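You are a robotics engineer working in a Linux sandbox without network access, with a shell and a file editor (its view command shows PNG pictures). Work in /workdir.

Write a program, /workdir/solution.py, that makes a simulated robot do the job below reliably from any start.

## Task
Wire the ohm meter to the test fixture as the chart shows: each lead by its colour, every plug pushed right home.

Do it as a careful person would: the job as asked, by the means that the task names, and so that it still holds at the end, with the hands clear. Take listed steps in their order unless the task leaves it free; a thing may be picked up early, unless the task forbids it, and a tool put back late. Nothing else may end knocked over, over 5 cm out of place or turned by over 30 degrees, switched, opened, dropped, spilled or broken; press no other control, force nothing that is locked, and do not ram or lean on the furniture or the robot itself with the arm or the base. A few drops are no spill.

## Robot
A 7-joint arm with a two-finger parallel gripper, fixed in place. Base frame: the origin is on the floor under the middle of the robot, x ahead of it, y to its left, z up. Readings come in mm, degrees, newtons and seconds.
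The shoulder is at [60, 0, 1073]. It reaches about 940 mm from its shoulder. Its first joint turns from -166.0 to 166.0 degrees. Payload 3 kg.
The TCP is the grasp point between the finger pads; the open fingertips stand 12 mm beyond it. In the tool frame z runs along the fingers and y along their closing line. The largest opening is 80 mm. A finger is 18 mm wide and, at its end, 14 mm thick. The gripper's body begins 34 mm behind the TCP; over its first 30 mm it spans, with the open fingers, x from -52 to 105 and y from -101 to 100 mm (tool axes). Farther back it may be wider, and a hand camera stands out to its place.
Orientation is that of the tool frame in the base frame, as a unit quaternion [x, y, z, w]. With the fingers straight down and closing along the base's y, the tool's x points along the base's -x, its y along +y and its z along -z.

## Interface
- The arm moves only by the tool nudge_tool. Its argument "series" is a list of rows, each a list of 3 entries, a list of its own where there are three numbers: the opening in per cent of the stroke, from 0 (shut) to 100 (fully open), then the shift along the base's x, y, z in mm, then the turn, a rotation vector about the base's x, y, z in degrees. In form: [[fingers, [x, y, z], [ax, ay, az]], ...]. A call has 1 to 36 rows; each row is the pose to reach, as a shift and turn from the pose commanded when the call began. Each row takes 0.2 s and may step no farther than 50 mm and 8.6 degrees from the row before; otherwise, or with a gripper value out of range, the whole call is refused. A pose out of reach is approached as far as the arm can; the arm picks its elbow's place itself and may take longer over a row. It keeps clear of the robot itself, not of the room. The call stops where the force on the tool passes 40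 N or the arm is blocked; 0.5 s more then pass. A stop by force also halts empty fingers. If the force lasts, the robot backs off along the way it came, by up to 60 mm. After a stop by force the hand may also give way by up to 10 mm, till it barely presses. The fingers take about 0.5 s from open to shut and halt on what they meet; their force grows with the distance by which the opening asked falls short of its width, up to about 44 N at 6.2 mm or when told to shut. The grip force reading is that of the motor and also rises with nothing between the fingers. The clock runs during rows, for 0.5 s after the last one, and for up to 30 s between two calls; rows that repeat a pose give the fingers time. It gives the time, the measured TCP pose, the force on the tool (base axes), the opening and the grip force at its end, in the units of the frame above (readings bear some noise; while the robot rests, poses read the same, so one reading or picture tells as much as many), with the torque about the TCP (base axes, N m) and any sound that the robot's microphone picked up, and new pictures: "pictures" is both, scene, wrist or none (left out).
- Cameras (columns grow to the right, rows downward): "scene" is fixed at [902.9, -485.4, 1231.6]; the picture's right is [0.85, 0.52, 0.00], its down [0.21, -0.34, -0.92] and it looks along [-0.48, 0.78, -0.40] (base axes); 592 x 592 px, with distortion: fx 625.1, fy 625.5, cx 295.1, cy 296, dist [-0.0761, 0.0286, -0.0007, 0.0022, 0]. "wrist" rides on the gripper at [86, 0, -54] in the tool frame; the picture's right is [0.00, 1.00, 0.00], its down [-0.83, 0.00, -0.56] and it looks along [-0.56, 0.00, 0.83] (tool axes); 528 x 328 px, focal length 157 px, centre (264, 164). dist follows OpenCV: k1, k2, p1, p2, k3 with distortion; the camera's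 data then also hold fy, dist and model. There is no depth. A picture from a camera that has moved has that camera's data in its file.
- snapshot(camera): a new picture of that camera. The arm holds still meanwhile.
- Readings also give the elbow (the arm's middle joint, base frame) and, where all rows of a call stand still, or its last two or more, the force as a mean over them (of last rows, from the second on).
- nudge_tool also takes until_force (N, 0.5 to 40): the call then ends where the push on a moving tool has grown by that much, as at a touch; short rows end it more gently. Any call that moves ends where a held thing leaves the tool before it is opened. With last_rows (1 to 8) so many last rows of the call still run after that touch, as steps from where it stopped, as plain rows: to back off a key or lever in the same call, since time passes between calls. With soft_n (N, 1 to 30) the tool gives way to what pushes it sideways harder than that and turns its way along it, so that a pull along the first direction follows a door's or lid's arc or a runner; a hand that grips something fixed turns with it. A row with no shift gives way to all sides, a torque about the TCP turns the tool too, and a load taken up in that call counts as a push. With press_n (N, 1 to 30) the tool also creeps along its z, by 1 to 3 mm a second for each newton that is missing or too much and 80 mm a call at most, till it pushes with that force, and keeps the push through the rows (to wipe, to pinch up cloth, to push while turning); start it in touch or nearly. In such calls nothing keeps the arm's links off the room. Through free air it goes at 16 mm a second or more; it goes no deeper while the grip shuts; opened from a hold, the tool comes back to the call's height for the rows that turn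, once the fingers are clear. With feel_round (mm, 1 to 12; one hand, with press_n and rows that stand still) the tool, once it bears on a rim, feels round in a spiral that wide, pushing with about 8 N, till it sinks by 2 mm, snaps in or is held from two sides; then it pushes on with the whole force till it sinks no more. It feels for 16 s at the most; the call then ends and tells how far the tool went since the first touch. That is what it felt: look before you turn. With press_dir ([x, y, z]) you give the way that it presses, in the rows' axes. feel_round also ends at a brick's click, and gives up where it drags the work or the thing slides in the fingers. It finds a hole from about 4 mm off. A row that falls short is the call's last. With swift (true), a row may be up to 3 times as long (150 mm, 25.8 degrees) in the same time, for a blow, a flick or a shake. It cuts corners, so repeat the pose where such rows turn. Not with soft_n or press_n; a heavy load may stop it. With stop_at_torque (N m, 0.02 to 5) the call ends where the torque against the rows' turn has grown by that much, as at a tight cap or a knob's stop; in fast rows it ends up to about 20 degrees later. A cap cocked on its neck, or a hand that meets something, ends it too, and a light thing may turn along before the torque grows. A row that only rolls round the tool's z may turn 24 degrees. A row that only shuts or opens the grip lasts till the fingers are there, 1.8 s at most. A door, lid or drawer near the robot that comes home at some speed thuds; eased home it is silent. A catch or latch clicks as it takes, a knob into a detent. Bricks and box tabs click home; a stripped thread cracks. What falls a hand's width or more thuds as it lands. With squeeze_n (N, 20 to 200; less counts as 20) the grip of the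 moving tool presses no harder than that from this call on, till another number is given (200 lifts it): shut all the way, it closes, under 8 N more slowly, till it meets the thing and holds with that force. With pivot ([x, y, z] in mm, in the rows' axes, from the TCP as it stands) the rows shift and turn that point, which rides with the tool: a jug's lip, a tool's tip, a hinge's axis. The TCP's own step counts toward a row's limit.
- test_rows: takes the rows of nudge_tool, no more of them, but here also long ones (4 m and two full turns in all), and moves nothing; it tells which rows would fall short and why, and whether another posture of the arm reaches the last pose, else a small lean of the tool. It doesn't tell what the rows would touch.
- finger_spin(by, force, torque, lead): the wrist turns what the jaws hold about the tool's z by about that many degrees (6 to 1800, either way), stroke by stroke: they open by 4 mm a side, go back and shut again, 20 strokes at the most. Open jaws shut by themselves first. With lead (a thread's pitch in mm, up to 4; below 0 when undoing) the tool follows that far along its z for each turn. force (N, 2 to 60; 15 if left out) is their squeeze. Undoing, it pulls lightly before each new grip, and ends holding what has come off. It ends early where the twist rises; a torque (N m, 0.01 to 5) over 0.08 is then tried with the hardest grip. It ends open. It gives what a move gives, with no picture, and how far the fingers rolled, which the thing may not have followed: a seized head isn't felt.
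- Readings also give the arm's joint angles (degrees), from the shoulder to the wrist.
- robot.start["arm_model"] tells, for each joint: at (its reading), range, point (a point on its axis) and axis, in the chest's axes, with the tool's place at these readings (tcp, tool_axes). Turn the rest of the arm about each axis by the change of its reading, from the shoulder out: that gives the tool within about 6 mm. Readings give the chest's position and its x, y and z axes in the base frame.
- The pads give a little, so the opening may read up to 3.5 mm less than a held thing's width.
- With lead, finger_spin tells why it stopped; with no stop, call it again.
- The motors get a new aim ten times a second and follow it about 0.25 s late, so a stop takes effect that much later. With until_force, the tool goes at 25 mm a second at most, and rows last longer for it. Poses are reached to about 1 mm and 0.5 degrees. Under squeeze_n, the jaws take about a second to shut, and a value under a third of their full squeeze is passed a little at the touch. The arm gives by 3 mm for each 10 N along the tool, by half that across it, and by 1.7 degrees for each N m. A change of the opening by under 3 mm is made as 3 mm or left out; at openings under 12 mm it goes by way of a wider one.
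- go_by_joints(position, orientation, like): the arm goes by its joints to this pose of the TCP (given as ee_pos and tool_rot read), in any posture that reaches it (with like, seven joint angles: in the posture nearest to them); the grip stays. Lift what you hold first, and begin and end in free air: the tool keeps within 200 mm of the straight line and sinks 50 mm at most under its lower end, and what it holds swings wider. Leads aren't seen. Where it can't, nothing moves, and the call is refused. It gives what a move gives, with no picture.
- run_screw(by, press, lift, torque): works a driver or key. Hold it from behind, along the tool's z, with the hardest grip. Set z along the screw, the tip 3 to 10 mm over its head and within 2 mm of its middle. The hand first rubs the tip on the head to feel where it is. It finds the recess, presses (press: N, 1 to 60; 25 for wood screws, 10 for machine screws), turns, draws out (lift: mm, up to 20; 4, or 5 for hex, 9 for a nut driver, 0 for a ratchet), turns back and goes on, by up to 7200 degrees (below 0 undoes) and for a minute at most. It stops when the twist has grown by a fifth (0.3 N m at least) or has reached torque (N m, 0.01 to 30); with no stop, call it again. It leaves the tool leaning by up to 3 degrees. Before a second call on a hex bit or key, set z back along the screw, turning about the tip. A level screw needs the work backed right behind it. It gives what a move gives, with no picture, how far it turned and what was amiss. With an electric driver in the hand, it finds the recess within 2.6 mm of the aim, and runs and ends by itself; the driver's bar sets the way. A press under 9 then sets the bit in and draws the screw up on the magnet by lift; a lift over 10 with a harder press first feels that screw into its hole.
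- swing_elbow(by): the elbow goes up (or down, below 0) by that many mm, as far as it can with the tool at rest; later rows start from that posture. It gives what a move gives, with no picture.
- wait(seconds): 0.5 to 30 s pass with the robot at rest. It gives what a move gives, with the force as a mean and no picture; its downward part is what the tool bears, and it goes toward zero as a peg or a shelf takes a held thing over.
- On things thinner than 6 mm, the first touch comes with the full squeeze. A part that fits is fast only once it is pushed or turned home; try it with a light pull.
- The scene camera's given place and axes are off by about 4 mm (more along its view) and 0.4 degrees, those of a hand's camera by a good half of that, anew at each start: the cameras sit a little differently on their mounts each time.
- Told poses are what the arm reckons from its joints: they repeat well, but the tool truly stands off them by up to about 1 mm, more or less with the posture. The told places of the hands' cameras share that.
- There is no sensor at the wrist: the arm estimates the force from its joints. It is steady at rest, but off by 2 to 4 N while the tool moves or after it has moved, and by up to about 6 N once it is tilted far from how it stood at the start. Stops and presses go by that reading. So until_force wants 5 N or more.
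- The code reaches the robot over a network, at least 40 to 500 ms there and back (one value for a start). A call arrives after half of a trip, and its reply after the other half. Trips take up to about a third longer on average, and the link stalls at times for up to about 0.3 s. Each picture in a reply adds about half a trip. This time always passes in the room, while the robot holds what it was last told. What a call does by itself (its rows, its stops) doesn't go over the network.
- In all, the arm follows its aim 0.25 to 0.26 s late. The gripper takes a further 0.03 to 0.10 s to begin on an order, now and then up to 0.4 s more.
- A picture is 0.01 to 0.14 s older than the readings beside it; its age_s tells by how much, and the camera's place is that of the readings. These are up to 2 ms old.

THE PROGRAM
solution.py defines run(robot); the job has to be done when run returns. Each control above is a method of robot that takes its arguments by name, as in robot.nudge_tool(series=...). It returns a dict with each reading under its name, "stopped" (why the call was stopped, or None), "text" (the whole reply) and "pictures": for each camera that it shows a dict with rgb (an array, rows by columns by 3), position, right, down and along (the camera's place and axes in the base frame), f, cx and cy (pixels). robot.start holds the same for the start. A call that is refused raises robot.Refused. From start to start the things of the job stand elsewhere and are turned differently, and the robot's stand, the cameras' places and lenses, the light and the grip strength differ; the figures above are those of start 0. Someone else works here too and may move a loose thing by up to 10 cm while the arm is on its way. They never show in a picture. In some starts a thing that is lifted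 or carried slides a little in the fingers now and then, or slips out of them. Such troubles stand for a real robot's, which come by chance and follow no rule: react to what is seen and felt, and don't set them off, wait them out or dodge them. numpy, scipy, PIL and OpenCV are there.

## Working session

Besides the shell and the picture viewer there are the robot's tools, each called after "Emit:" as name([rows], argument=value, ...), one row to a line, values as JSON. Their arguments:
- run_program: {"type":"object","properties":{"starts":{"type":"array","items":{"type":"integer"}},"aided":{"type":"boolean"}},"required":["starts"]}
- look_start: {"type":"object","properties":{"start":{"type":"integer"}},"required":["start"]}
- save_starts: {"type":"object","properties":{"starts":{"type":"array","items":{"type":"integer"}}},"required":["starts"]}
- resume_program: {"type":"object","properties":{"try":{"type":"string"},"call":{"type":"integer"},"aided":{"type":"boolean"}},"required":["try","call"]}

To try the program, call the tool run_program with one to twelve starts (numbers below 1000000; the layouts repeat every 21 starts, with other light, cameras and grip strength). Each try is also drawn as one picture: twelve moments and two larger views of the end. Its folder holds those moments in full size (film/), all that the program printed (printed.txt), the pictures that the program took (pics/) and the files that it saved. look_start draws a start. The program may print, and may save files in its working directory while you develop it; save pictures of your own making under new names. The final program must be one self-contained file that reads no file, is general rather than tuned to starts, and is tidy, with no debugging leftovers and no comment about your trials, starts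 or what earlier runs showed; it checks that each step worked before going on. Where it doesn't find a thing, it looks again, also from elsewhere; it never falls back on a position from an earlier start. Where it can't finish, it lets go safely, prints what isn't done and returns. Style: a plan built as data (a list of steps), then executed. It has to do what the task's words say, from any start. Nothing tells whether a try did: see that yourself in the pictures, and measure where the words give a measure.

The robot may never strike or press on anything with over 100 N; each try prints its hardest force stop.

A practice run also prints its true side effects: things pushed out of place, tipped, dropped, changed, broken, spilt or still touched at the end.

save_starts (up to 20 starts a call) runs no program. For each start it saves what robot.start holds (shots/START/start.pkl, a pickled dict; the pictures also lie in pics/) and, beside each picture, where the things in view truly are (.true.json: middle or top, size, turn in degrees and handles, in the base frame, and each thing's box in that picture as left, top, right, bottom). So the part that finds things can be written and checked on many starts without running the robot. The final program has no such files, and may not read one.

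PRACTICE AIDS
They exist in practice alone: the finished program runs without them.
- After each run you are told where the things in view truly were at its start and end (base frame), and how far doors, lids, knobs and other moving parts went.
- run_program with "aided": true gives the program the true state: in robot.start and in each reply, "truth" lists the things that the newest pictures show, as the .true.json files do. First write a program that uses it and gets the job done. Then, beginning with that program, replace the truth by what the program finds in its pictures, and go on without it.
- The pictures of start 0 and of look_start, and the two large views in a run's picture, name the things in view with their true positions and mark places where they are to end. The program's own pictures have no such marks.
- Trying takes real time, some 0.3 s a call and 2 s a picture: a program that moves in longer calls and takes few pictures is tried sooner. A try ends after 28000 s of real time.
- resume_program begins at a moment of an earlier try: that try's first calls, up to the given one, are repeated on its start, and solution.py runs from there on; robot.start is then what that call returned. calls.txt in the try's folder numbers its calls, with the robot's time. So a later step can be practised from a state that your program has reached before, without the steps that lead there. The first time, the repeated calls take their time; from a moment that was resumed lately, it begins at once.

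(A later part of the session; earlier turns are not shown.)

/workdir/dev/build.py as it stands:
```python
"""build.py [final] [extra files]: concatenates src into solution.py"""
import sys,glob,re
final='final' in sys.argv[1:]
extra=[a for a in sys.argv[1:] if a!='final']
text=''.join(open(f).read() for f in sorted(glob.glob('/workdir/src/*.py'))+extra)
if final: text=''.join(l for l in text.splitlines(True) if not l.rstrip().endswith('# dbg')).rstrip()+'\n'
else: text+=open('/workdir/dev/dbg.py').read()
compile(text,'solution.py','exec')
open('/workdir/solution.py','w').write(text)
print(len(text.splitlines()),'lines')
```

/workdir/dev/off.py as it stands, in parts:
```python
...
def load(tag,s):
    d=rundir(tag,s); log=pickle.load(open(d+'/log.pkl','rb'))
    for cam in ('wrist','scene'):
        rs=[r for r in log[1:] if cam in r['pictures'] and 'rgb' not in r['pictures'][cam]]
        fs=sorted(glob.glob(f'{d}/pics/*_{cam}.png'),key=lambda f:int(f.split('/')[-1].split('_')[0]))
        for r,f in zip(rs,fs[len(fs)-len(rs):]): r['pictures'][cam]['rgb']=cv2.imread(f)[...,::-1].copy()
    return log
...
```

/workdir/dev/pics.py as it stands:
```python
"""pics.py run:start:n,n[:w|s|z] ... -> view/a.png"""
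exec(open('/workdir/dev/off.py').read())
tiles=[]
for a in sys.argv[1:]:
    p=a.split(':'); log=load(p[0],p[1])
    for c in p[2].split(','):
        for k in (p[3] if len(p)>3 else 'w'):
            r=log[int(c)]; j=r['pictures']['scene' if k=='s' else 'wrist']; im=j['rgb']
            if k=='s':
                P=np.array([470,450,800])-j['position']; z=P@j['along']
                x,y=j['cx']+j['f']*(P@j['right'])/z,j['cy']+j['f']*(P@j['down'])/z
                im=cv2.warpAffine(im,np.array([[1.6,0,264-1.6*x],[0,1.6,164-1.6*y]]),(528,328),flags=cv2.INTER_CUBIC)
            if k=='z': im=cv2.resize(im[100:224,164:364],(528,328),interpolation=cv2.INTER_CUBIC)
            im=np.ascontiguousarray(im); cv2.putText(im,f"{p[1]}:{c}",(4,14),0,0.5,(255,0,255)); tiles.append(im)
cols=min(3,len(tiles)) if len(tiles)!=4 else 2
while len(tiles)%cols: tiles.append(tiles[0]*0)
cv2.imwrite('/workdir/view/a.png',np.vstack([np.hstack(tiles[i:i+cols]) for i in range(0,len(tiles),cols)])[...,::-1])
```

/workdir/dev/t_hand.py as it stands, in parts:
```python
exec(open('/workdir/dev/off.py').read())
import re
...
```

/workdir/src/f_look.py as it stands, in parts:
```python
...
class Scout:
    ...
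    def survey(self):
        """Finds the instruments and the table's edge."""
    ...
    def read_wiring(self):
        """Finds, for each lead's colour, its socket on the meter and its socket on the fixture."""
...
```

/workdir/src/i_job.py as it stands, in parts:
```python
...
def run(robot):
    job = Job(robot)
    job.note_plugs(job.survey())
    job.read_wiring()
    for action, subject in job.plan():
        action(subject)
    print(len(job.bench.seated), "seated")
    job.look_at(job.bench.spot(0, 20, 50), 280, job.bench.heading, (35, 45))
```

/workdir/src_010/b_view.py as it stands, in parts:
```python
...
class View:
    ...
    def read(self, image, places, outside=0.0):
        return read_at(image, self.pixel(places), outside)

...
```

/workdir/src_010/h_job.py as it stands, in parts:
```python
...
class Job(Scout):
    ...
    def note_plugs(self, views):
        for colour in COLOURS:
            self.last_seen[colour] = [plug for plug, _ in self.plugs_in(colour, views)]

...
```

Emit:
run_program(starts=[4,5,6,7,8,9,10,11], aided=true)

```text
start 4: the program ran to its end; ended at 36 s after 28 calls; force stops 0; side effects: none; picture: runs/011_start4/film.png
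truly, at the start (base frame, mm): red lead middle [142.0, 564.0, 742.0]; red plug middle [287.0, 533.0, 746.0], turned -74.0 degrees; red plug middle [276.0, 495.0, 746.0], turned -113.0 degrees; yellow lead middle [465.0, 176.0, 742.0]; yellow plug middle [347.0, 268.0, 746.0], turned -147.0 degrees; yellow plug middle [376.0, 296.0, 746.0], turned -144.0 degrees; blue lead middle [713.0, 244.0, 742.0]; blue plug middle [715.0, 94.0, 746.0], turned -171.0 degrees; blue plug middle [675.0, 99.0, 746.0], turned -169.0 degrees; black lead middle [106.0, 524.0, 744.0]; black plug middle [235.0, 454.0, 746.0], turned 60.0 degrees; black plug middle [216.0, 420.0, 746.0], turned 51.0 degrees; green lead middle [605.0, 238.0, 742.0]; green plug middle [492.0, 315.0, 746.0], turned -124.0 degrees; green plug middle [506.0, 352.0, 746.0], turned 76.0 degrees; test fixture middle [595.0, 419.0, 777.0], turned -42.0 degrees
truly, at the end (base frame, mm): red lead middle [142.0, 564.0, 742.0]; red plug middle [287.0, 533.0, 746.0], turned -74.0 degrees; red plug middle [276.0, 495.0, 746.0], turned -113.0 degrees; yellow lead middle [465.0, 176.0, 742.0]; yellow plug middle [347.0, 268.0, 746.0], turned -147.0 degrees; yellow plug middle [376.0, 296.0, 746.0], turned -144.0 degrees; blue lead middle [713.0, 244.0, 742.0]; blue plug middle [715.0, 94.0, 746.0], turned -171.0 degrees; blue plug middle [675.0, 99.0, 746.0], turned -169.0 degrees; black lead middle [106.0, 524.0, 744.0]; black plug middle [235.0, 454.0, 746.0], turned 60.0 degrees; black plug middle [216.0, 420.0, 746.0], turned 51.0 degrees; green lead middle [605.0, 238.0, 742.0]; green plug middle [492.0, 315.0, 746.0], turned -124.0 degrees; green plug middle [506.0, 352.0, 746.0], turned 76.0 degrees; ohm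 meter middle [403.0, 580.0, 767.0], turned -45.0 degrees
"solution.py", line 1020, in open_sockets
    return [socket for socket in self.wiring[colour] if socket not in self.bench.seated]
                                 ~~~~~~~~~~~^^^^^^^^
KeyError: 'red'

start 5: the program ran to its end; ended at 45 s after 30 calls; force stops 0; side effects: none; picture: runs/011_start5/film.png
truly, at the start (base frame, mm): red lead middle [104.0, 708.0, 742.0]; red plug middle [213.0, 605.0, 746.0], turned -130.0 degrees; red plug middle [182.0, 580.0, 746.0], turned -136.0 degrees; yellow lead middle [357.0, 221.0, 741.0]; yellow plug middle [285.0, 353.0, 746.0], turned 21.0 degrees; yellow plug middle [322.0, 367.0, 746.0], turned 21.0 degrees; blue lead middle [556.0, 285.0, 742.0]; blue plug middle [477.0, 158.0, 746.0], turned 160.0 degrees; blue plug middle [446.0, 183.0, 746.0], turned -161.0 degrees; black lead middle [138.0, 570.0, 742.0]; black plug middle [223.0, 444.0, 746.0], turned -3.0 degrees; black plug middle [184.0, 432.0, 746.0], turned -156.0 degrees; green lead middle [413.0, 327.0, 742.0]; green plug middle [340.0, 458.0, 746.0], turned 138.0 degrees; green plug middle [378.0, 472.0, 746.0], turned 55.0 degrees; test fixture middle [487.0, 529.0, 777.0], turned -50.0 degrees
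truly, at the end (base frame, mm): red lead middle [104.0, 708.0, 742.0]; red plug middle [213.0, 605.0, 746.0], turned -130.0 degrees; red plug middle [182.0, 580.0, 746.0], turned -136.0 degrees; yellow lead middle [357.0, 221.0, 741.0]; yellow plug middle [285.0, 353.0, 746.0], turned 21.0 degrees; yellow plug middle [322.0, 367.0, 746.0], turned 21.0 degrees; blue lead middle [556.0, 285.0, 742.0]; blue plug middle [477.0, 158.0, 746.0], turned 160.0 degrees; blue plug middle [446.0, 183.0, 746.0], turned -161.0 degrees; black lead middle [138.0, 570.0, 742.0]; black plug middle [223.0, 444.0, 746.0], turned -3.0 degrees; black plug middle [184.0, 432.0, 746.0], turned -156.0 degrees; green lead middle [413.0, 327.0, 742.0]; green plug middle [340.0, 458.0, 746.0], turned 138.0 degrees; green plug middle [378.0, 472.0, 746.0], turned 55.0 degrees; ohm meter middle [297.0, 686.0, 767.0], turned -45.0 degrees
"solution.py", line 1020, in open_sockets
    return [socket for socket in self.wiring[colour] if socket not in self.bench.seated]
                                 ~~~~~~~~~~~^^^^^^^^
KeyError: 'red'

start 6: the program ran to its end; ended at 66 s after 42 calls; force stops 0; side effects: none; picture: runs/011_start6/film.png
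truly, at the start (base frame, mm): red lead middle [307.0, 599.0, 742.0]; red plug middle [457.0, 585.0, 746.0], turned -99.0 degrees; red plug middle [447.0, 546.0, 746.0], turned -87.0 degrees; yellow lead middle [565.0, 346.0, 742.0]; yellow plug middle [427.0, 410.0, 746.0], turned -132.0 degrees; yellow plug middle [452.0, 442.0, 746.0], turned 68.0 degrees; blue lead middle [732.0, 333.0, 743.0]; blue plug middle [708.0, 183.0, 746.0], turned 178.0 degrees; blue plug middle [673.0, 197.0, 746.0], turned 135.0 degrees; black lead middle [320.0, 658.0, 744.0]; black plug middle [369.0, 518.0, 746.0], turned -173.0 degrees; black plug middle [328.0, 507.0, 746.0], turned 39.0 degrees; green lead middle [637.0, 354.0, 743.0]; green plug middle [519.0, 442.0, 746.0], turned -128.0 degrees; green plug middle [538.0, 469.0, 746.0], turned -145.0 degrees
truly, at the end (base frame, mm): red lead middle [307.0, 599.0, 742.0]; red plug middle [457.0, 585.0, 746.0], turned -99.0 degrees; red plug middle [447.0, 546.0, 746.0], turned -87.0 degrees; yellow lead middle [565.0, 346.0, 742.0]; yellow plug middle [427.0, 410.0, 746.0], turned -132.0 degrees; yellow plug middle [452.0, 442.0, 746.0], turned 68.0 degrees; blue lead middle [732.0, 333.0, 743.0]; blue plug middle [708.0, 183.0, 746.0], turned 178.0 degrees; blue plug middle [673.0, 197.0, 746.0], turned 135.0 degrees; black lead middle [320.0, 658.0, 744.0]; black plug middle [369.0, 518.0, 746.0], turned -173.0 degrees; black plug middle [328.0, 507.0, 746.0], turned 39.0 degrees; green lead middle [637.0, 354.0, 743.0]; green plug middle [519.0, 442.0, 746.0], turned -128.0 degrees; green plug middle [538.0, 469.0, 746.0], turned -145.0 degrees; ohm meter middle [474.0, 721.0, 767.0], turned -45.0 degrees
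"solution.py", line 1020, in open_sockets
    return [socket for socket in self.wiring[colour] if socket not in self.bench.seated]
                                 ~~~~~~~~~~~^^^^^^^^
KeyError: 'red'

start 7: the program ran to its end; ended at 38 s after 30 calls; force stops 0; side effects: none; picture: runs/011_start7/film.png
truly, at the start (base frame, mm): red lead middle [139.0, 625.0, 742.0]; red plug middle [255.0, 530.0, 746.0], turned -125.0 degrees; red plug middle [226.0, 502.0, 746.0], turned -132.0 degrees; yellow lead middle [471.0, 264.0, 743.0]; yellow plug middle [328.0, 311.0, 746.0], turned -138.0 degrees; yellow plug middle [345.0, 344.0, 746.0], turned 10.0 degrees; blue lead middle [742.0, 193.0, 742.0]; blue plug middle [607.0, 128.0, 746.0], turned 116.0 degrees; blue plug middle [595.0, 166.0, 746.0], turned 129.0 degrees; black lead middle [170.0, 515.0, 742.0]; black plug middle [283.0, 418.0, 746.0], turned -13.0 degrees; black plug middle [254.0, 391.0, 746.0], turned -110.0 degrees; green lead middle [417.0, 348.0, 743.0]; green plug middle [307.0, 450.0, 746.0], turned 40.0 degrees; green plug middle [338.0, 475.0, 746.0], turned 40.0 degrees; ohm meter middle [332.0, 651.0, 767.0], turned -45.0 degrees
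truly, at the end (base frame, mm): red lead middle [139.0, 625.0, 742.0]; red plug middle [255.0, 530.0, 746.0], turned -125.0 degrees; red plug middle [226.0, 502.0, 746.0], turned -132.0 degrees; yellow lead middle [471.0, 264.0, 743.0]; yellow plug middle [328.0, 311.0, 746.0], turned -138.0 degrees; yellow plug middle [345.0, 344.0, 746.0], turned 10.0 degrees; blue lead middle [742.0, 193.0, 742.0]; blue plug middle [607.0, 128.0, 746.0], turned 116.0 degrees; blue plug middle [595.0, 166.0, 746.0], turned 129.0 degrees; black lead middle [170.0, 515.0, 742.0]; black plug middle [283.0, 418.0, 746.0], turned -13.0 degrees; black plug middle [254.0, 391.0, 746.0], turned -110.0 degrees; green lead middle [417.0, 348.0, 743.0]; green plug middle [307.0, 450.0, 746.0], turned 40.0 degrees; green plug middle [338.0, 475.0, 746.0], turned 40.0 degrees; ohm meter middle [332.0, 651.0, 767.0], turned -45.0 degrees
"solution.py", line 1020, in open_sockets
    return [socket for socket in self.wiring[colour] if socket not in self.bench.seated]
                                 ~~~~~~~~~~~^^^^^^^^
KeyError: 'red'

start 8: the program ran to its end; ended at 38 s after 30 calls; force stops 0; side effects: none; picture: runs/011_start8/film.png
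truly, at the start (base frame, mm): red lead middle [223.0, 649.0, 742.0]; red plug middle [333.0, 548.0, 746.0], turned -129.0 degrees; red plug middle [302.0, 522.0, 746.0], turned -135.0 degrees; yellow lead middle [501.0, 231.0, 742.0]; yellow plug middle [368.0, 300.0, 746.0], turned -136.0 degrees; yellow plug middle [391.0, 332.0, 746.0], turned -133.0 degrees; blue lead middle [744.0, 339.0, 742.0]; blue plug middle [696.0, 197.0, 746.0], turned 170.0 degrees; blue plug middle [660.0, 215.0, 746.0], turned 164.0 degrees; black lead middle [242.0, 518.0, 742.0]; black plug middle [334.0, 400.0, 746.0], turned -24.0 degrees; black plug middle [300.0, 380.0, 746.0], turned -122.0 degrees; green lead middle [592.0, 317.0, 742.0]; green plug middle [477.0, 391.0, 746.0], turned -121.0 degrees; green plug middle [490.0, 429.0, 746.0], turned 78.0 degrees; ohm meter middle [403.0, 651.0, 767.0], turned -45.0 degrees
truly, at the end (base frame, mm): red lead middle [223.0, 649.0, 742.0]; red plug middle [333.0, 548.0, 746.0], turned -129.0 degrees; red plug middle [302.0, 522.0, 746.0], turned -135.0 degrees; yellow lead middle [501.0, 231.0, 742.0]; yellow plug middle [368.0, 300.0, 746.0], turned -136.0 degrees; yellow plug middle [391.0, 332.0, 746.0], turned -133.0 degrees; blue lead middle [744.0, 339.0, 742.0]; blue plug middle [696.0, 197.0, 746.0], turned 170.0 degrees; blue plug middle [660.0, 215.0, 746.0], turned 164.0 degrees; black lead middle [242.0, 518.0, 742.0]; black plug middle [334.0, 400.0, 746.0], turned -24.0 degrees; black plug middle [300.0, 380.0, 746.0], turned -122.0 degrees; green lead middle [592.0, 317.0, 742.0]; green plug middle [477.0, 391.0, 746.0], turned -121.0 degrees; green plug middle [490.0, 429.0, 746.0], turned 78.0 degrees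; ohm meter middle [403.0, 651.0, 767.0], turned -45.0 degrees
"solution.py", line 1020, in open_sockets
    return [socket for socket in self.wiring[colour] if socket not in self.bench.seated]
                                 ~~~~~~~~~~~^^^^^^^^
KeyError: 'red'

start 9: the program ran to its end; ended at 37 s after 30 calls; force stops 0; side effects: none; picture: runs/011_start9/film.png
truly, at the start (base frame, mm): red lead middle [156.0, 529.0, 743.0]; red plug middle [306.0, 497.0, 746.0], turned -130.0 degrees; red plug middle [290.0, 476.0, 746.0], turned -110.0 degrees; yellow lead middle [425.0, 117.0, 724.0]; yellow plug middle [356.0, 246.0, 746.0], turned 15.0 degrees; yellow plug middle [395.0, 257.0, 746.0], turned 15.0 degrees; blue lead middle [772.0, 92.0, 742.0]; blue plug middle [630.0, 46.0, 746.0], turned 108.0 degrees; blue plug middle [623.0, 86.0, 746.0], turned 121.0 degrees; black lead middle [227.0, 491.0, 744.0]; black plug middle [304.0, 363.0, 746.0], turned -156.0 degrees; black plug middle [267.0, 347.0, 746.0], turned -154.0 degrees; green lead middle [507.0, 211.0, 742.0]; green plug middle [407.0, 323.0, 746.0], turned -170.0 degrees; green plug middle [440.0, 345.0, 746.0], turned 47.0 degrees
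truly, at the end (base frame, mm): red lead middle [156.0, 529.0, 743.0]; red plug middle [306.0, 497.0, 746.0], turned -130.0 degrees; red plug middle [290.0, 476.0, 746.0], turned -110.0 degrees; yellow lead middle [425.0, 117.0, 724.0]; yellow plug middle [356.0, 246.0, 746.0], turned 15.0 degrees; yellow plug middle [395.0, 257.0, 746.0], turned 15.0 degrees; blue lead middle [772.0, 92.0, 742.0]; blue plug middle [630.0, 46.0, 746.0], turned 108.0 degrees; blue plug middle [623.0, 86.0, 746.0], turned 121.0 degrees; black lead middle [227.0, 491.0, 744.0]; black plug middle [304.0, 363.0, 746.0], turned -156.0 degrees; black plug middle [267.0, 347.0, 746.0], turned -154.0 degrees; green lead middle [507.0, 211.0, 742.0]; green plug middle [407.0, 323.0, 746.0], turned -170.0 degrees; green plug middle [440.0, 345.0, 746.0], turned 47.0 degrees; ohm meter middle [403.0, 580.0, 767.0], turned -45.0 degrees
"solution.py", line 1020, in open_sockets
    return [socket for socket in self.wiring[colour] if socket not in self.bench.seated]
                                 ~~~~~~~~~~~^^^^^^^^
KeyError: 'red'

start 10: the program ran to its end; ended at 46 s after 32 calls; force stops 0; side effects: none; picture: runs/011_start10/film.png
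truly, at the start (base frame, mm): red lead middle [132.0, 724.0, 742.0]; red plug middle [265.0, 655.0, 746.0], turned -113.0 degrees; red plug middle [243.0, 623.0, 746.0], turned -119.0 degrees; yellow lead middle [404.0, 284.0, 734.0]; yellow plug middle [349.0, 421.0, 746.0], turned 7.0 degrees; yellow plug middle [387.0, 433.0, 746.0], turned 13.0 degrees; blue lead middle [733.0, 365.0, 742.0]; blue plug middle [671.0, 228.0, 746.0], turned 156.0 degrees; blue plug middle [637.0, 250.0, 746.0], turned 168.0 degrees; black lead middle [112.0, 630.0, 742.0]; black plug middle [238.0, 548.0, 746.0], turned 26.0 degrees; black plug middle [212.0, 518.0, 746.0], turned -118.0 degrees; green lead middle [386.0, 375.0, 744.0]; green plug middle [292.0, 493.0, 746.0], turned -150.0 degrees; green plug middle [327.0, 513.0, 746.0], turned -151.0 degrees; test fixture middle [591.0, 563.0, 777.0], turned -45.0 degrees
truly, at the end (base frame, mm): red lead middle [132.0, 724.0, 742.0]; red plug middle [265.0, 655.0, 746.0], turned -113.0 degrees; red plug middle [243.0, 623.0, 746.0], turned -119.0 degrees; yellow lead middle [404.0, 284.0, 734.0]; yellow plug middle [349.0, 421.0, 746.0], turned 7.0 degrees; yellow plug middle [387.0, 433.0, 746.0], turned 13.0 degrees; blue lead middle [733.0, 365.0, 742.0]; blue plug middle [671.0, 228.0, 746.0], turned 156.0 degrees; blue plug middle [637.0, 250.0, 746.0], turned 168.0 degrees; black lead middle [112.0, 630.0, 742.0]; black plug middle [238.0, 548.0, 746.0], turned 26.0 degrees; black plug middle [212.0, 518.0, 746.0], turned -118.0 degrees; green lead middle [386.0, 375.0, 744.0]; green plug middle [292.0, 493.0, 746.0], turned -150.0 degrees; green plug middle [327.0, 513.0, 746.0], turned -151.0 degrees; ohm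 meter middle [403.0, 721.0, 767.0], turned -45.0 degrees
"solution.py", line 1020, in open_sockets
    return [socket for socket in self.wiring[colour] if socket not in self.bench.seated]
                                 ~~~~~~~~~~~^^^^^^^^
KeyError: 'red'

start 11: the program ran to its end; ended at 41 s after 29 calls; force stops 0; side effects: none; picture: runs/011_start11/film.png
truly, at the start (base frame, mm): red lead middle [270.0, 570.0, 742.0]; red plug middle [343.0, 439.0, 746.0], turned -147.0 degrees; red plug middle [306.0, 425.0, 746.0], turned -153.0 degrees; yellow lead middle [543.0, 183.0, 742.0]; yellow plug middle [401.0, 232.0, 746.0], turned -127.0 degrees; yellow plug middle [419.0, 268.0, 746.0], turned -126.0 degrees; blue lead middle [684.0, 163.0, 742.0]; blue plug middle [682.0, 13.0, 746.0], turned -157.0 degrees; blue plug middle [643.0, 18.0, 746.0], turned -94.0 degrees; black lead middle [230.0, 480.0, 742.0]; black plug middle [308.0, 352.0, 746.0], turned -31.0 degrees; black plug middle [272.0, 336.0, 746.0], turned -128.0 degrees; green lead middle [459.0, 239.0, 746.0]; green plug middle [370.0, 357.0, 746.0], turned 66.0 degrees; green plug middle [405.0, 377.0, 746.0], turned 33.0 degrees
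truly, at the end (base frame, mm): red lead middle [270.0, 570.0, 742.0]; red plug middle [343.0, 439.0, 746.0], turned -147.0 degrees; red plug middle [306.0, 425.0, 746.0], turned -153.0 degrees; yellow lead middle [543.0, 183.0, 742.0]; yellow plug middle [401.0, 232.0, 746.0], turned -127.0 degrees; yellow plug middle [419.0, 268.0, 746.0], turned -126.0 degrees; blue lead middle [684.0, 163.0, 742.0]; blue plug middle [682.0, 13.0, 746.0], turned -157.0 degrees; blue plug middle [643.0, 18.0, 746.0], turned -94.0 degrees; black lead middle [230.0, 480.0, 742.0]; black plug middle [308.0, 352.0, 746.0], turned -31.0 degrees; black plug middle [272.0, 336.0, 746.0], turned -128.0 degrees; green lead middle [459.0, 239.0, 746.0]; green plug middle [370.0, 357.0, 746.0], turned 66.0 degrees; green plug middle [405.0, 377.0, 746.0], turned 33.0 degrees; ohm meter middle [438.0, 544.0, 767.0], turned -45.0 degrees
"solution.py", line 1020, in open_sockets
    return [socket for socket in self.wiring[colour] if socket not in self.bench.seated]
                                 ~~~~~~~~~~~^^^^^^^^
KeyError: 'red'
```

```bash
cd /workdir; python3 - <<'EOF'
p='src/i_job.py'; s=open(p).read()
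s=s.replace('''    job.note_plugs(job.survey())
    job.read_wiring()
''','''    views = job.survey()
    job.read_wiring()
    job.note_plugs(views)
''')
open(p,'w').write(s)
EOF
python3 dev/build.py; rm -rf runs/011_*
```

```text
1546 lines
```

Emit:
run_program(starts=[4], aided=true)

```text
start 4: the program ran to its end; ended at 1014 s after 668 calls; force stops 0; side effects: none; picture: runs/012_start4/film.png
truly, at the start (base frame, mm): red lead middle [142.0, 564.0, 742.0]; red plug middle [287.0, 533.0, 746.0], turned -74.0 degrees; red plug middle [276.0, 495.0, 746.0], turned -113.0 degrees; yellow lead middle [465.0, 176.0, 742.0]; yellow plug middle [347.0, 268.0, 746.0], turned -147.0 degrees; yellow plug middle [376.0, 296.0, 746.0], turned -144.0 degrees; blue lead middle [713.0, 244.0, 742.0]; blue plug middle [715.0, 94.0, 746.0], turned -171.0 degrees; blue plug middle [675.0, 99.0, 746.0], turned -169.0 degrees; black lead middle [106.0, 524.0, 744.0]; black plug middle [235.0, 454.0, 746.0], turned 60.0 degrees; black plug middle [216.0, 420.0, 746.0], turned 51.0 degrees; green lead middle [605.0, 238.0, 742.0]; green plug middle [492.0, 315.0, 746.0], turned -124.0 degrees; green plug middle [506.0, 352.0, 746.0], turned 76.0 degrees; test fixture middle [595.0, 419.0, 777.0], turned -42.0 degrees
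truly, at the end (base frame, mm): red lead middle [468.0, 539.0, 838.0]; red plug middle [320.0, 610.0, 806.0], turned 35.0 degrees; red plug middle [540.0, 418.0, 806.0], turned 56.0 degrees; yellow lead middle [424.0, 473.0, 825.0]; yellow plug middle [510.0, 445.0, 806.0], turned -112.0 degrees; yellow plug middle [348.0, 581.0, 806.0], turned -126.0 degrees; blue lead middle [514.0, 504.0, 843.0]; blue plug middle [376.0, 553.0, 806.0], turned 163.0 degrees; blue plug middle [599.0, 364.0, 806.0], turned 51.0 degrees; black lead middle [558.0, 459.0, 839.0]; black plug middle [628.0, 337.0, 806.0], turned 163.0 degrees; black plug middle [404.0, 525.0, 806.0], turned 27.0 degrees; green lead middle [572.0, 462.0, 843.0]; green plug middle [569.0, 391.0, 806.0], turned 40.0 degrees; green plug middle [433.0, 496.0, 806.0], turned -134.0 degrees; ohm meter middle [403.0, 580.0, 767.0], turned -45.0 degrees
10 seated
```

```bash
cd /workdir; ls runs | tail -1; grep -v '^found\|^close\|^spot' runs/012_start4/dbg.txt | tr '\n' '|' | sed 's/|==/\n==/g; s/\(\.[0-9]\)[0-9]/\1/g; s/  */ /g; s/clutter/cl/g' | cut -c1-900
```

```text
012_start4
#1 #2|survey meter [5] [375.5,552.2,798.9] -44.7 #3|survey meter [5] [375.7,552.5,796. ] -44.8 #4|survey fixture [5] [568.5,390.7,796. ] -42.2 #5|survey fixture [5] [568.3,390.6,796.1] -42.3|mount [-0. ,-0.7, 2.7] [0.4,0.6,0.9] #6 #7 #8 #9|chart [[71, 83, 70, 57, 55], [82, 53, 60, 57, 48], [63, 53, 63, 84, 59], [49, 47, 61, 48, 78], [64, 66, 77, 60, 63]]
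== green 33 #10|take (0, 0, -16) cl 0.0 high 1.2 width 10.1|take (40.0, 0.0, 0.0) cl 0.0 high 1.0 width 10.4 #12|slide 12.9 T(ax12 tilt0)|TROUBLE the green plug sits badly in the fingers
== green 62 #13|take (0, 0, -12) cl 0.0 high 0.4 width 10.4|take (40.0, 0.0, 0.0) cl 0.0 high 0.9 width 10.4 #15|slide 2.1 T(ax2 tilt-3)|carry ('fixture', 2) 0 wound 0.0 #16|slide 0.3 T(ax0 tilt4)|enter -0.0 [ 2.3, 5.1,-3.8] |TROUBLE the green plug's pin did not find the socket
== green 104 #17|take (40.0, 0, 0) cl 2.4 high 0.9 width 10.8 #19|slide -0.1 T(ax0 tilt-7)|carry ('fixture', 2) 0 wound 0.5 #20|slide -1.3 T(ax-1 tilt6)|enter 1.7 [ 0.8, 1.5,-13. ] it sank and |push 0.0 -0.6 True SNAP #21|Hf2=-0
== green 135 #22|take (40.0, 20, 0) cl 11.6 high 1.2 width 10.8 #24|slide -0.5 T(ax-1 tilt-1)|carry ('meter', 4) -12 wound 0.0|refused it found no way there; nothing moved #25|lay False T(ax-2 tilt1) #26|lay True T(ax-2 tilt-1) #27|lay True T(ax-3 tilt-1) #28|lay True T(ax-2 tilt-2) #29|slide -2.7 T(ax-2 tilt1)|enter 9.8 [ 0.4,-0. ,-9.8] |push -0.2 -2.1 True SNAP #30|Hm4=-0
== red 171 #31|TROUBLE the red plug keeps moving
== red 189 #35|TROUBLE the red plug keeps moving
== red 206 #39|TROUBLE the red plug keeps moving
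== red 223 #43 #44 #45 #46|cord u-252 d82 e153 h112 (0, 0, 0) 0.0 lumps 2 hanging 129.5 width 2.5 #47|take (0, 0, 16) cl 0.0 high 1.6 width 9.4|take (40.0, 0.0, 0.0) cl 0.0 high 0.9 width 10.8 #49|slide -1.1 T(ax-1 tilt0)|carry ('meter', 0) 0 wound 0.0 #50|slide -1.5 T(ax-2 tilt1)|enter -0.0 [ 0.5, 0.2,-13.2] it sank and |push -0.1 0.9 True SNAP #51|Hm0=-0
== red 292 #52|take (0, 0, 12) cl 1.1 high 1.1 width 10.4|take (40.0, 0.0, 0.0) cl 0.0 high 0.4 width 10.8 #54|slide 0.7 T(ax0 tilt0)|carry ('fixture', 1) 12 wound 0.0|refused it found no way there; nothing moved #55|lay False T(ax-1 tilt0) #56|lay True T(ax0 tilt-1) #57|lay True T(ax0 tilt-1) #58|lay True T(ax-0 tilt-0) #59|slide -0.3 T(ax-0 tilt1)|enter 8.8 [ 0.1, 0.9,-8.8] |push -0.1 -1.1 True SNAP #60|Hf1=-0
== black 338 #61|take (40.0, 0, 0) cl 0.0 high 1.1 width 10.4 #63|slide 0.3 T(ax1 tilt-1)|carry ('meter', 3) -12 wound 0.0 #64|slide -0.3 T(ax-1 tilt3)|enter 0.3 [ 0.6, 0.3,-14. ] it sank and |push -0.5 -0.6 True SNAP #65|Hm3=-0
== black 368 #66|take (40.0, 0, 0) cl 0.0 high 1.1 width 10.8 #68|slide 0.1 T(ax1 tilt0)|carry ('fixture', 4) 0 wound 0.0 #69|lay True T(ax-1 tilt-1) #70|lay True T(ax-1 tilt-1) #71|lay True T(ax-1 tilt-1) #72|lay True T(ax-0 tilt-2) #73|slide -0.7 T(ax-0 tilt2)|enter 7.5 [ 0.2, 0.7,-7.5] : the force o|push -0.1 0.0 True SNAP #74|Hf4=-0
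== yellow 405 #75|take (40.0, 20, 0) cl 141.1 high 5.1|TROUBLE the fingers did not come down round the yellow plug
== yellow 418 #77|take (40.0, 20, 0) cl 141.4 high 5.3|TROUBLE the fingers did not come down round the yellow plug
== yellow 430 #79|take (40.0, 20, 0) cl 143.5 high 5.7|TROUBLE the fingers did not come down round the yellow plug
== yellow 442 #81 #82 #83 #84|cord u162 d231 e25 h105 (0, 0, 0) 0.0 lumps 2 hanging 121.1 width 2.5 #85 #86 #87 #88 #89|TROUBLE no free yellow plug is to be seen
== yellow 491 #90 #91 #92 #93|cord u182 d166 e91 h112 (0, 0, 0) 0.0 lumps 1 hanging 149.2 width 2.2 #94|take (40.0, 20, 0) cl 31.3 high 0.3 width 10.8 #96|slide 0.1 T(ax-0 tilt0)|carry ('fixture', 0) 12 wound 0.0 #97|slide -0.7 T(ax-1 tilt1)|enter 6.4 [ 0.3, 0.4,-6.4] : the force o|push -1.5 18.8 False SNAP #98|Hf0=-0
== yellow 546 #99|take (40.0, -20, 0) cl 1.5 high 1.1 width 10.8 #101|slide 2.7 T(ax3 tilt0)|carry ('meter', 1) 0 wound 0.0|refused it found no way there; nothing moved #102|lay False T(ax2 tilt0) #103|lay True T(ax2 tilt0) #104|lay True T(ax1 tilt1) #105|lay True T(ax1 tilt1) #106|slide 0.7 T(ax1 tilt1)|enter 6.0 [ 0.6, 0.1,-6. ] : the force o|push 0.2 -0.6 True SNAP #107|Hm1=-0
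== blue 583 #108|take (40.0, 0, 0) cl 0.0 high 0.0 width 10.4 #110|slide -0.5 T(ax-1 tilt0)|carry ('fixture', 3) 0 wound 0.0 #111|slide -1.5 T(ax-1 tilt-0)|enter 2.2 [ 0.5, -0.1,-13.3] it sank and |push -0.4 3.4 True SNAP #112|Hf3=-0
== blue 613 #113|take (40.0, 0, 0) cl 0.0 high 0.9 width 10.4 #115|slide -0.5 T(ax-1 tilt0)|carry ('meter', 2) -12 wound 0.0 #116|lay True T(ax-1 tilt0) #117|lay True T(ax-1 tilt-0) #118|lay True T(ax-1 tilt-1) #119|lay True T(ax-1 tilt-0) #120|slide -1.1 T(ax-1 tilt-0)|enter 6.2 [ 0.5, 0.6,-6.2] : the force o|push -0.1 -2.5 True SNAP #121|Hm2=-0
== inspect meter #122|Hm4=-0|Hm0=-0|Hm3=-0|Hm1=-0|Hm2=-0
== inspect fixture #123|Hf2=-0|Hf1=-0|Hf4=-0|Hf0=-0|Hf3=-0 #124|end: calls 665 time 1014.3 cpu 31.8|
```

```bash
cd /workdir; grep -A9 '== red 171' runs/012_start4/dbg.txt | cut -c1-200;  grep -A3 '== yellow 405' runs/012_start4/dbg.txt | cut -c1-200; python3 dev/pics.py 012:4:9,11,12,14,15,19,31,32,33,75,76,85
```

```text
== red 171 #31
found [('u-159 d80 e153 h-71', 0.02), ('u-178 d46 e187 h-65', 0.03)] [((40.0, 20, 0), 15), ((0, 0, 16), 59)] #32
close u-179 d47 e186 h-65 0.05 moved 1.24 #33
close u-178 d46 e187 h-66 0.03 moved 1.00 #34
close u-178 d47 e186 h-65 0.05 moved 0.82
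TROUBLE the red plug keeps moving
== red 189 #35
found [('u-159 d80 e153 h-71', 0.02), ('u-178 d46 e187 h-65', 0.03)] [((40.0, 20, 0), 14), ((0, 0, 16), 58)] #36
close u-179 d47 e187 h-65 0.05 moved 0.89 #37
close u-178 d46 e187 h-66 0.03 moved 0.84 #38
== yellow 405 #75
found [('u94 d217 e36 h116', 0.02), ('u77 d244 e7 h104', 0.04)] [((40.0, 0, 0), 75), ((40.0, 20, 0), 84)] #76
close u77 d244 e8 h103 0.03 moved 0.56
take (40.0, 20, 0) clutter 141.17 high 5.17
```

View /workdir/view/a.png

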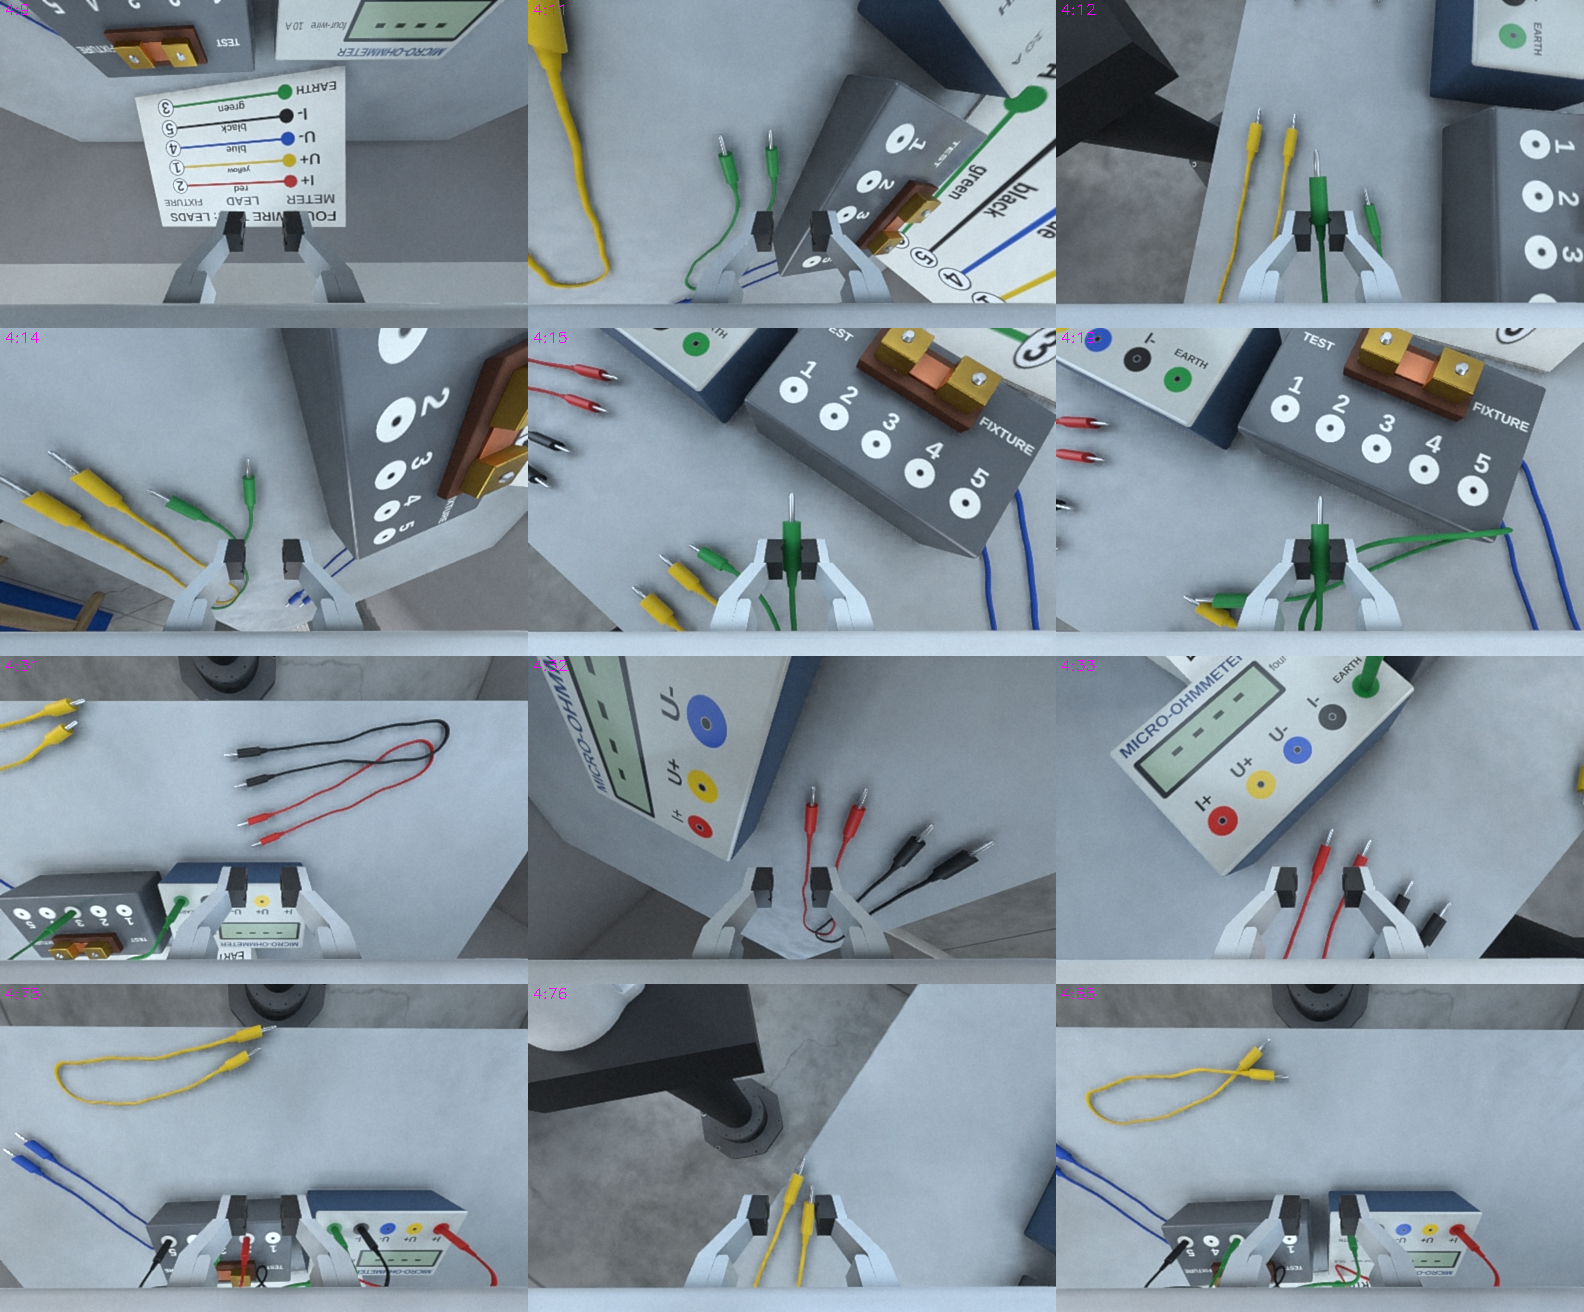

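```bash
cd /workdir; python3 - <<'EOF'
exec(open('/workdir/dev/off.py').read())
log=load('012',4); T=[]
for c in (21,30,51,60,65,74,98,107,112,121):
    im=log[c]['pictures']['wrist']['rgb']
    im=np.ascontiguousarray(cv2.resize(im[140:225,214:314],None,fx=3,fy=3,interpolation=cv2.INTER_CUBIC)); cv2.putText(im,str(c),(4,14),0,0.5,(255,0,255)); T.append(im)
B=[cv2.resize(log[c]['pictures']['wrist']['rgb'][140:225,139:389],None,fx=3,fy=3,interpolation=cv2.INTER_CUBIC) for c in (122,123)]
cv2.imwrite('/workdir/view/a.png',np.vstack([np.hstack(T[:5]),np.hstack(T[5:]),np.hstack(B)])[...,::-1])
EOF
```

```text
(no output)
```

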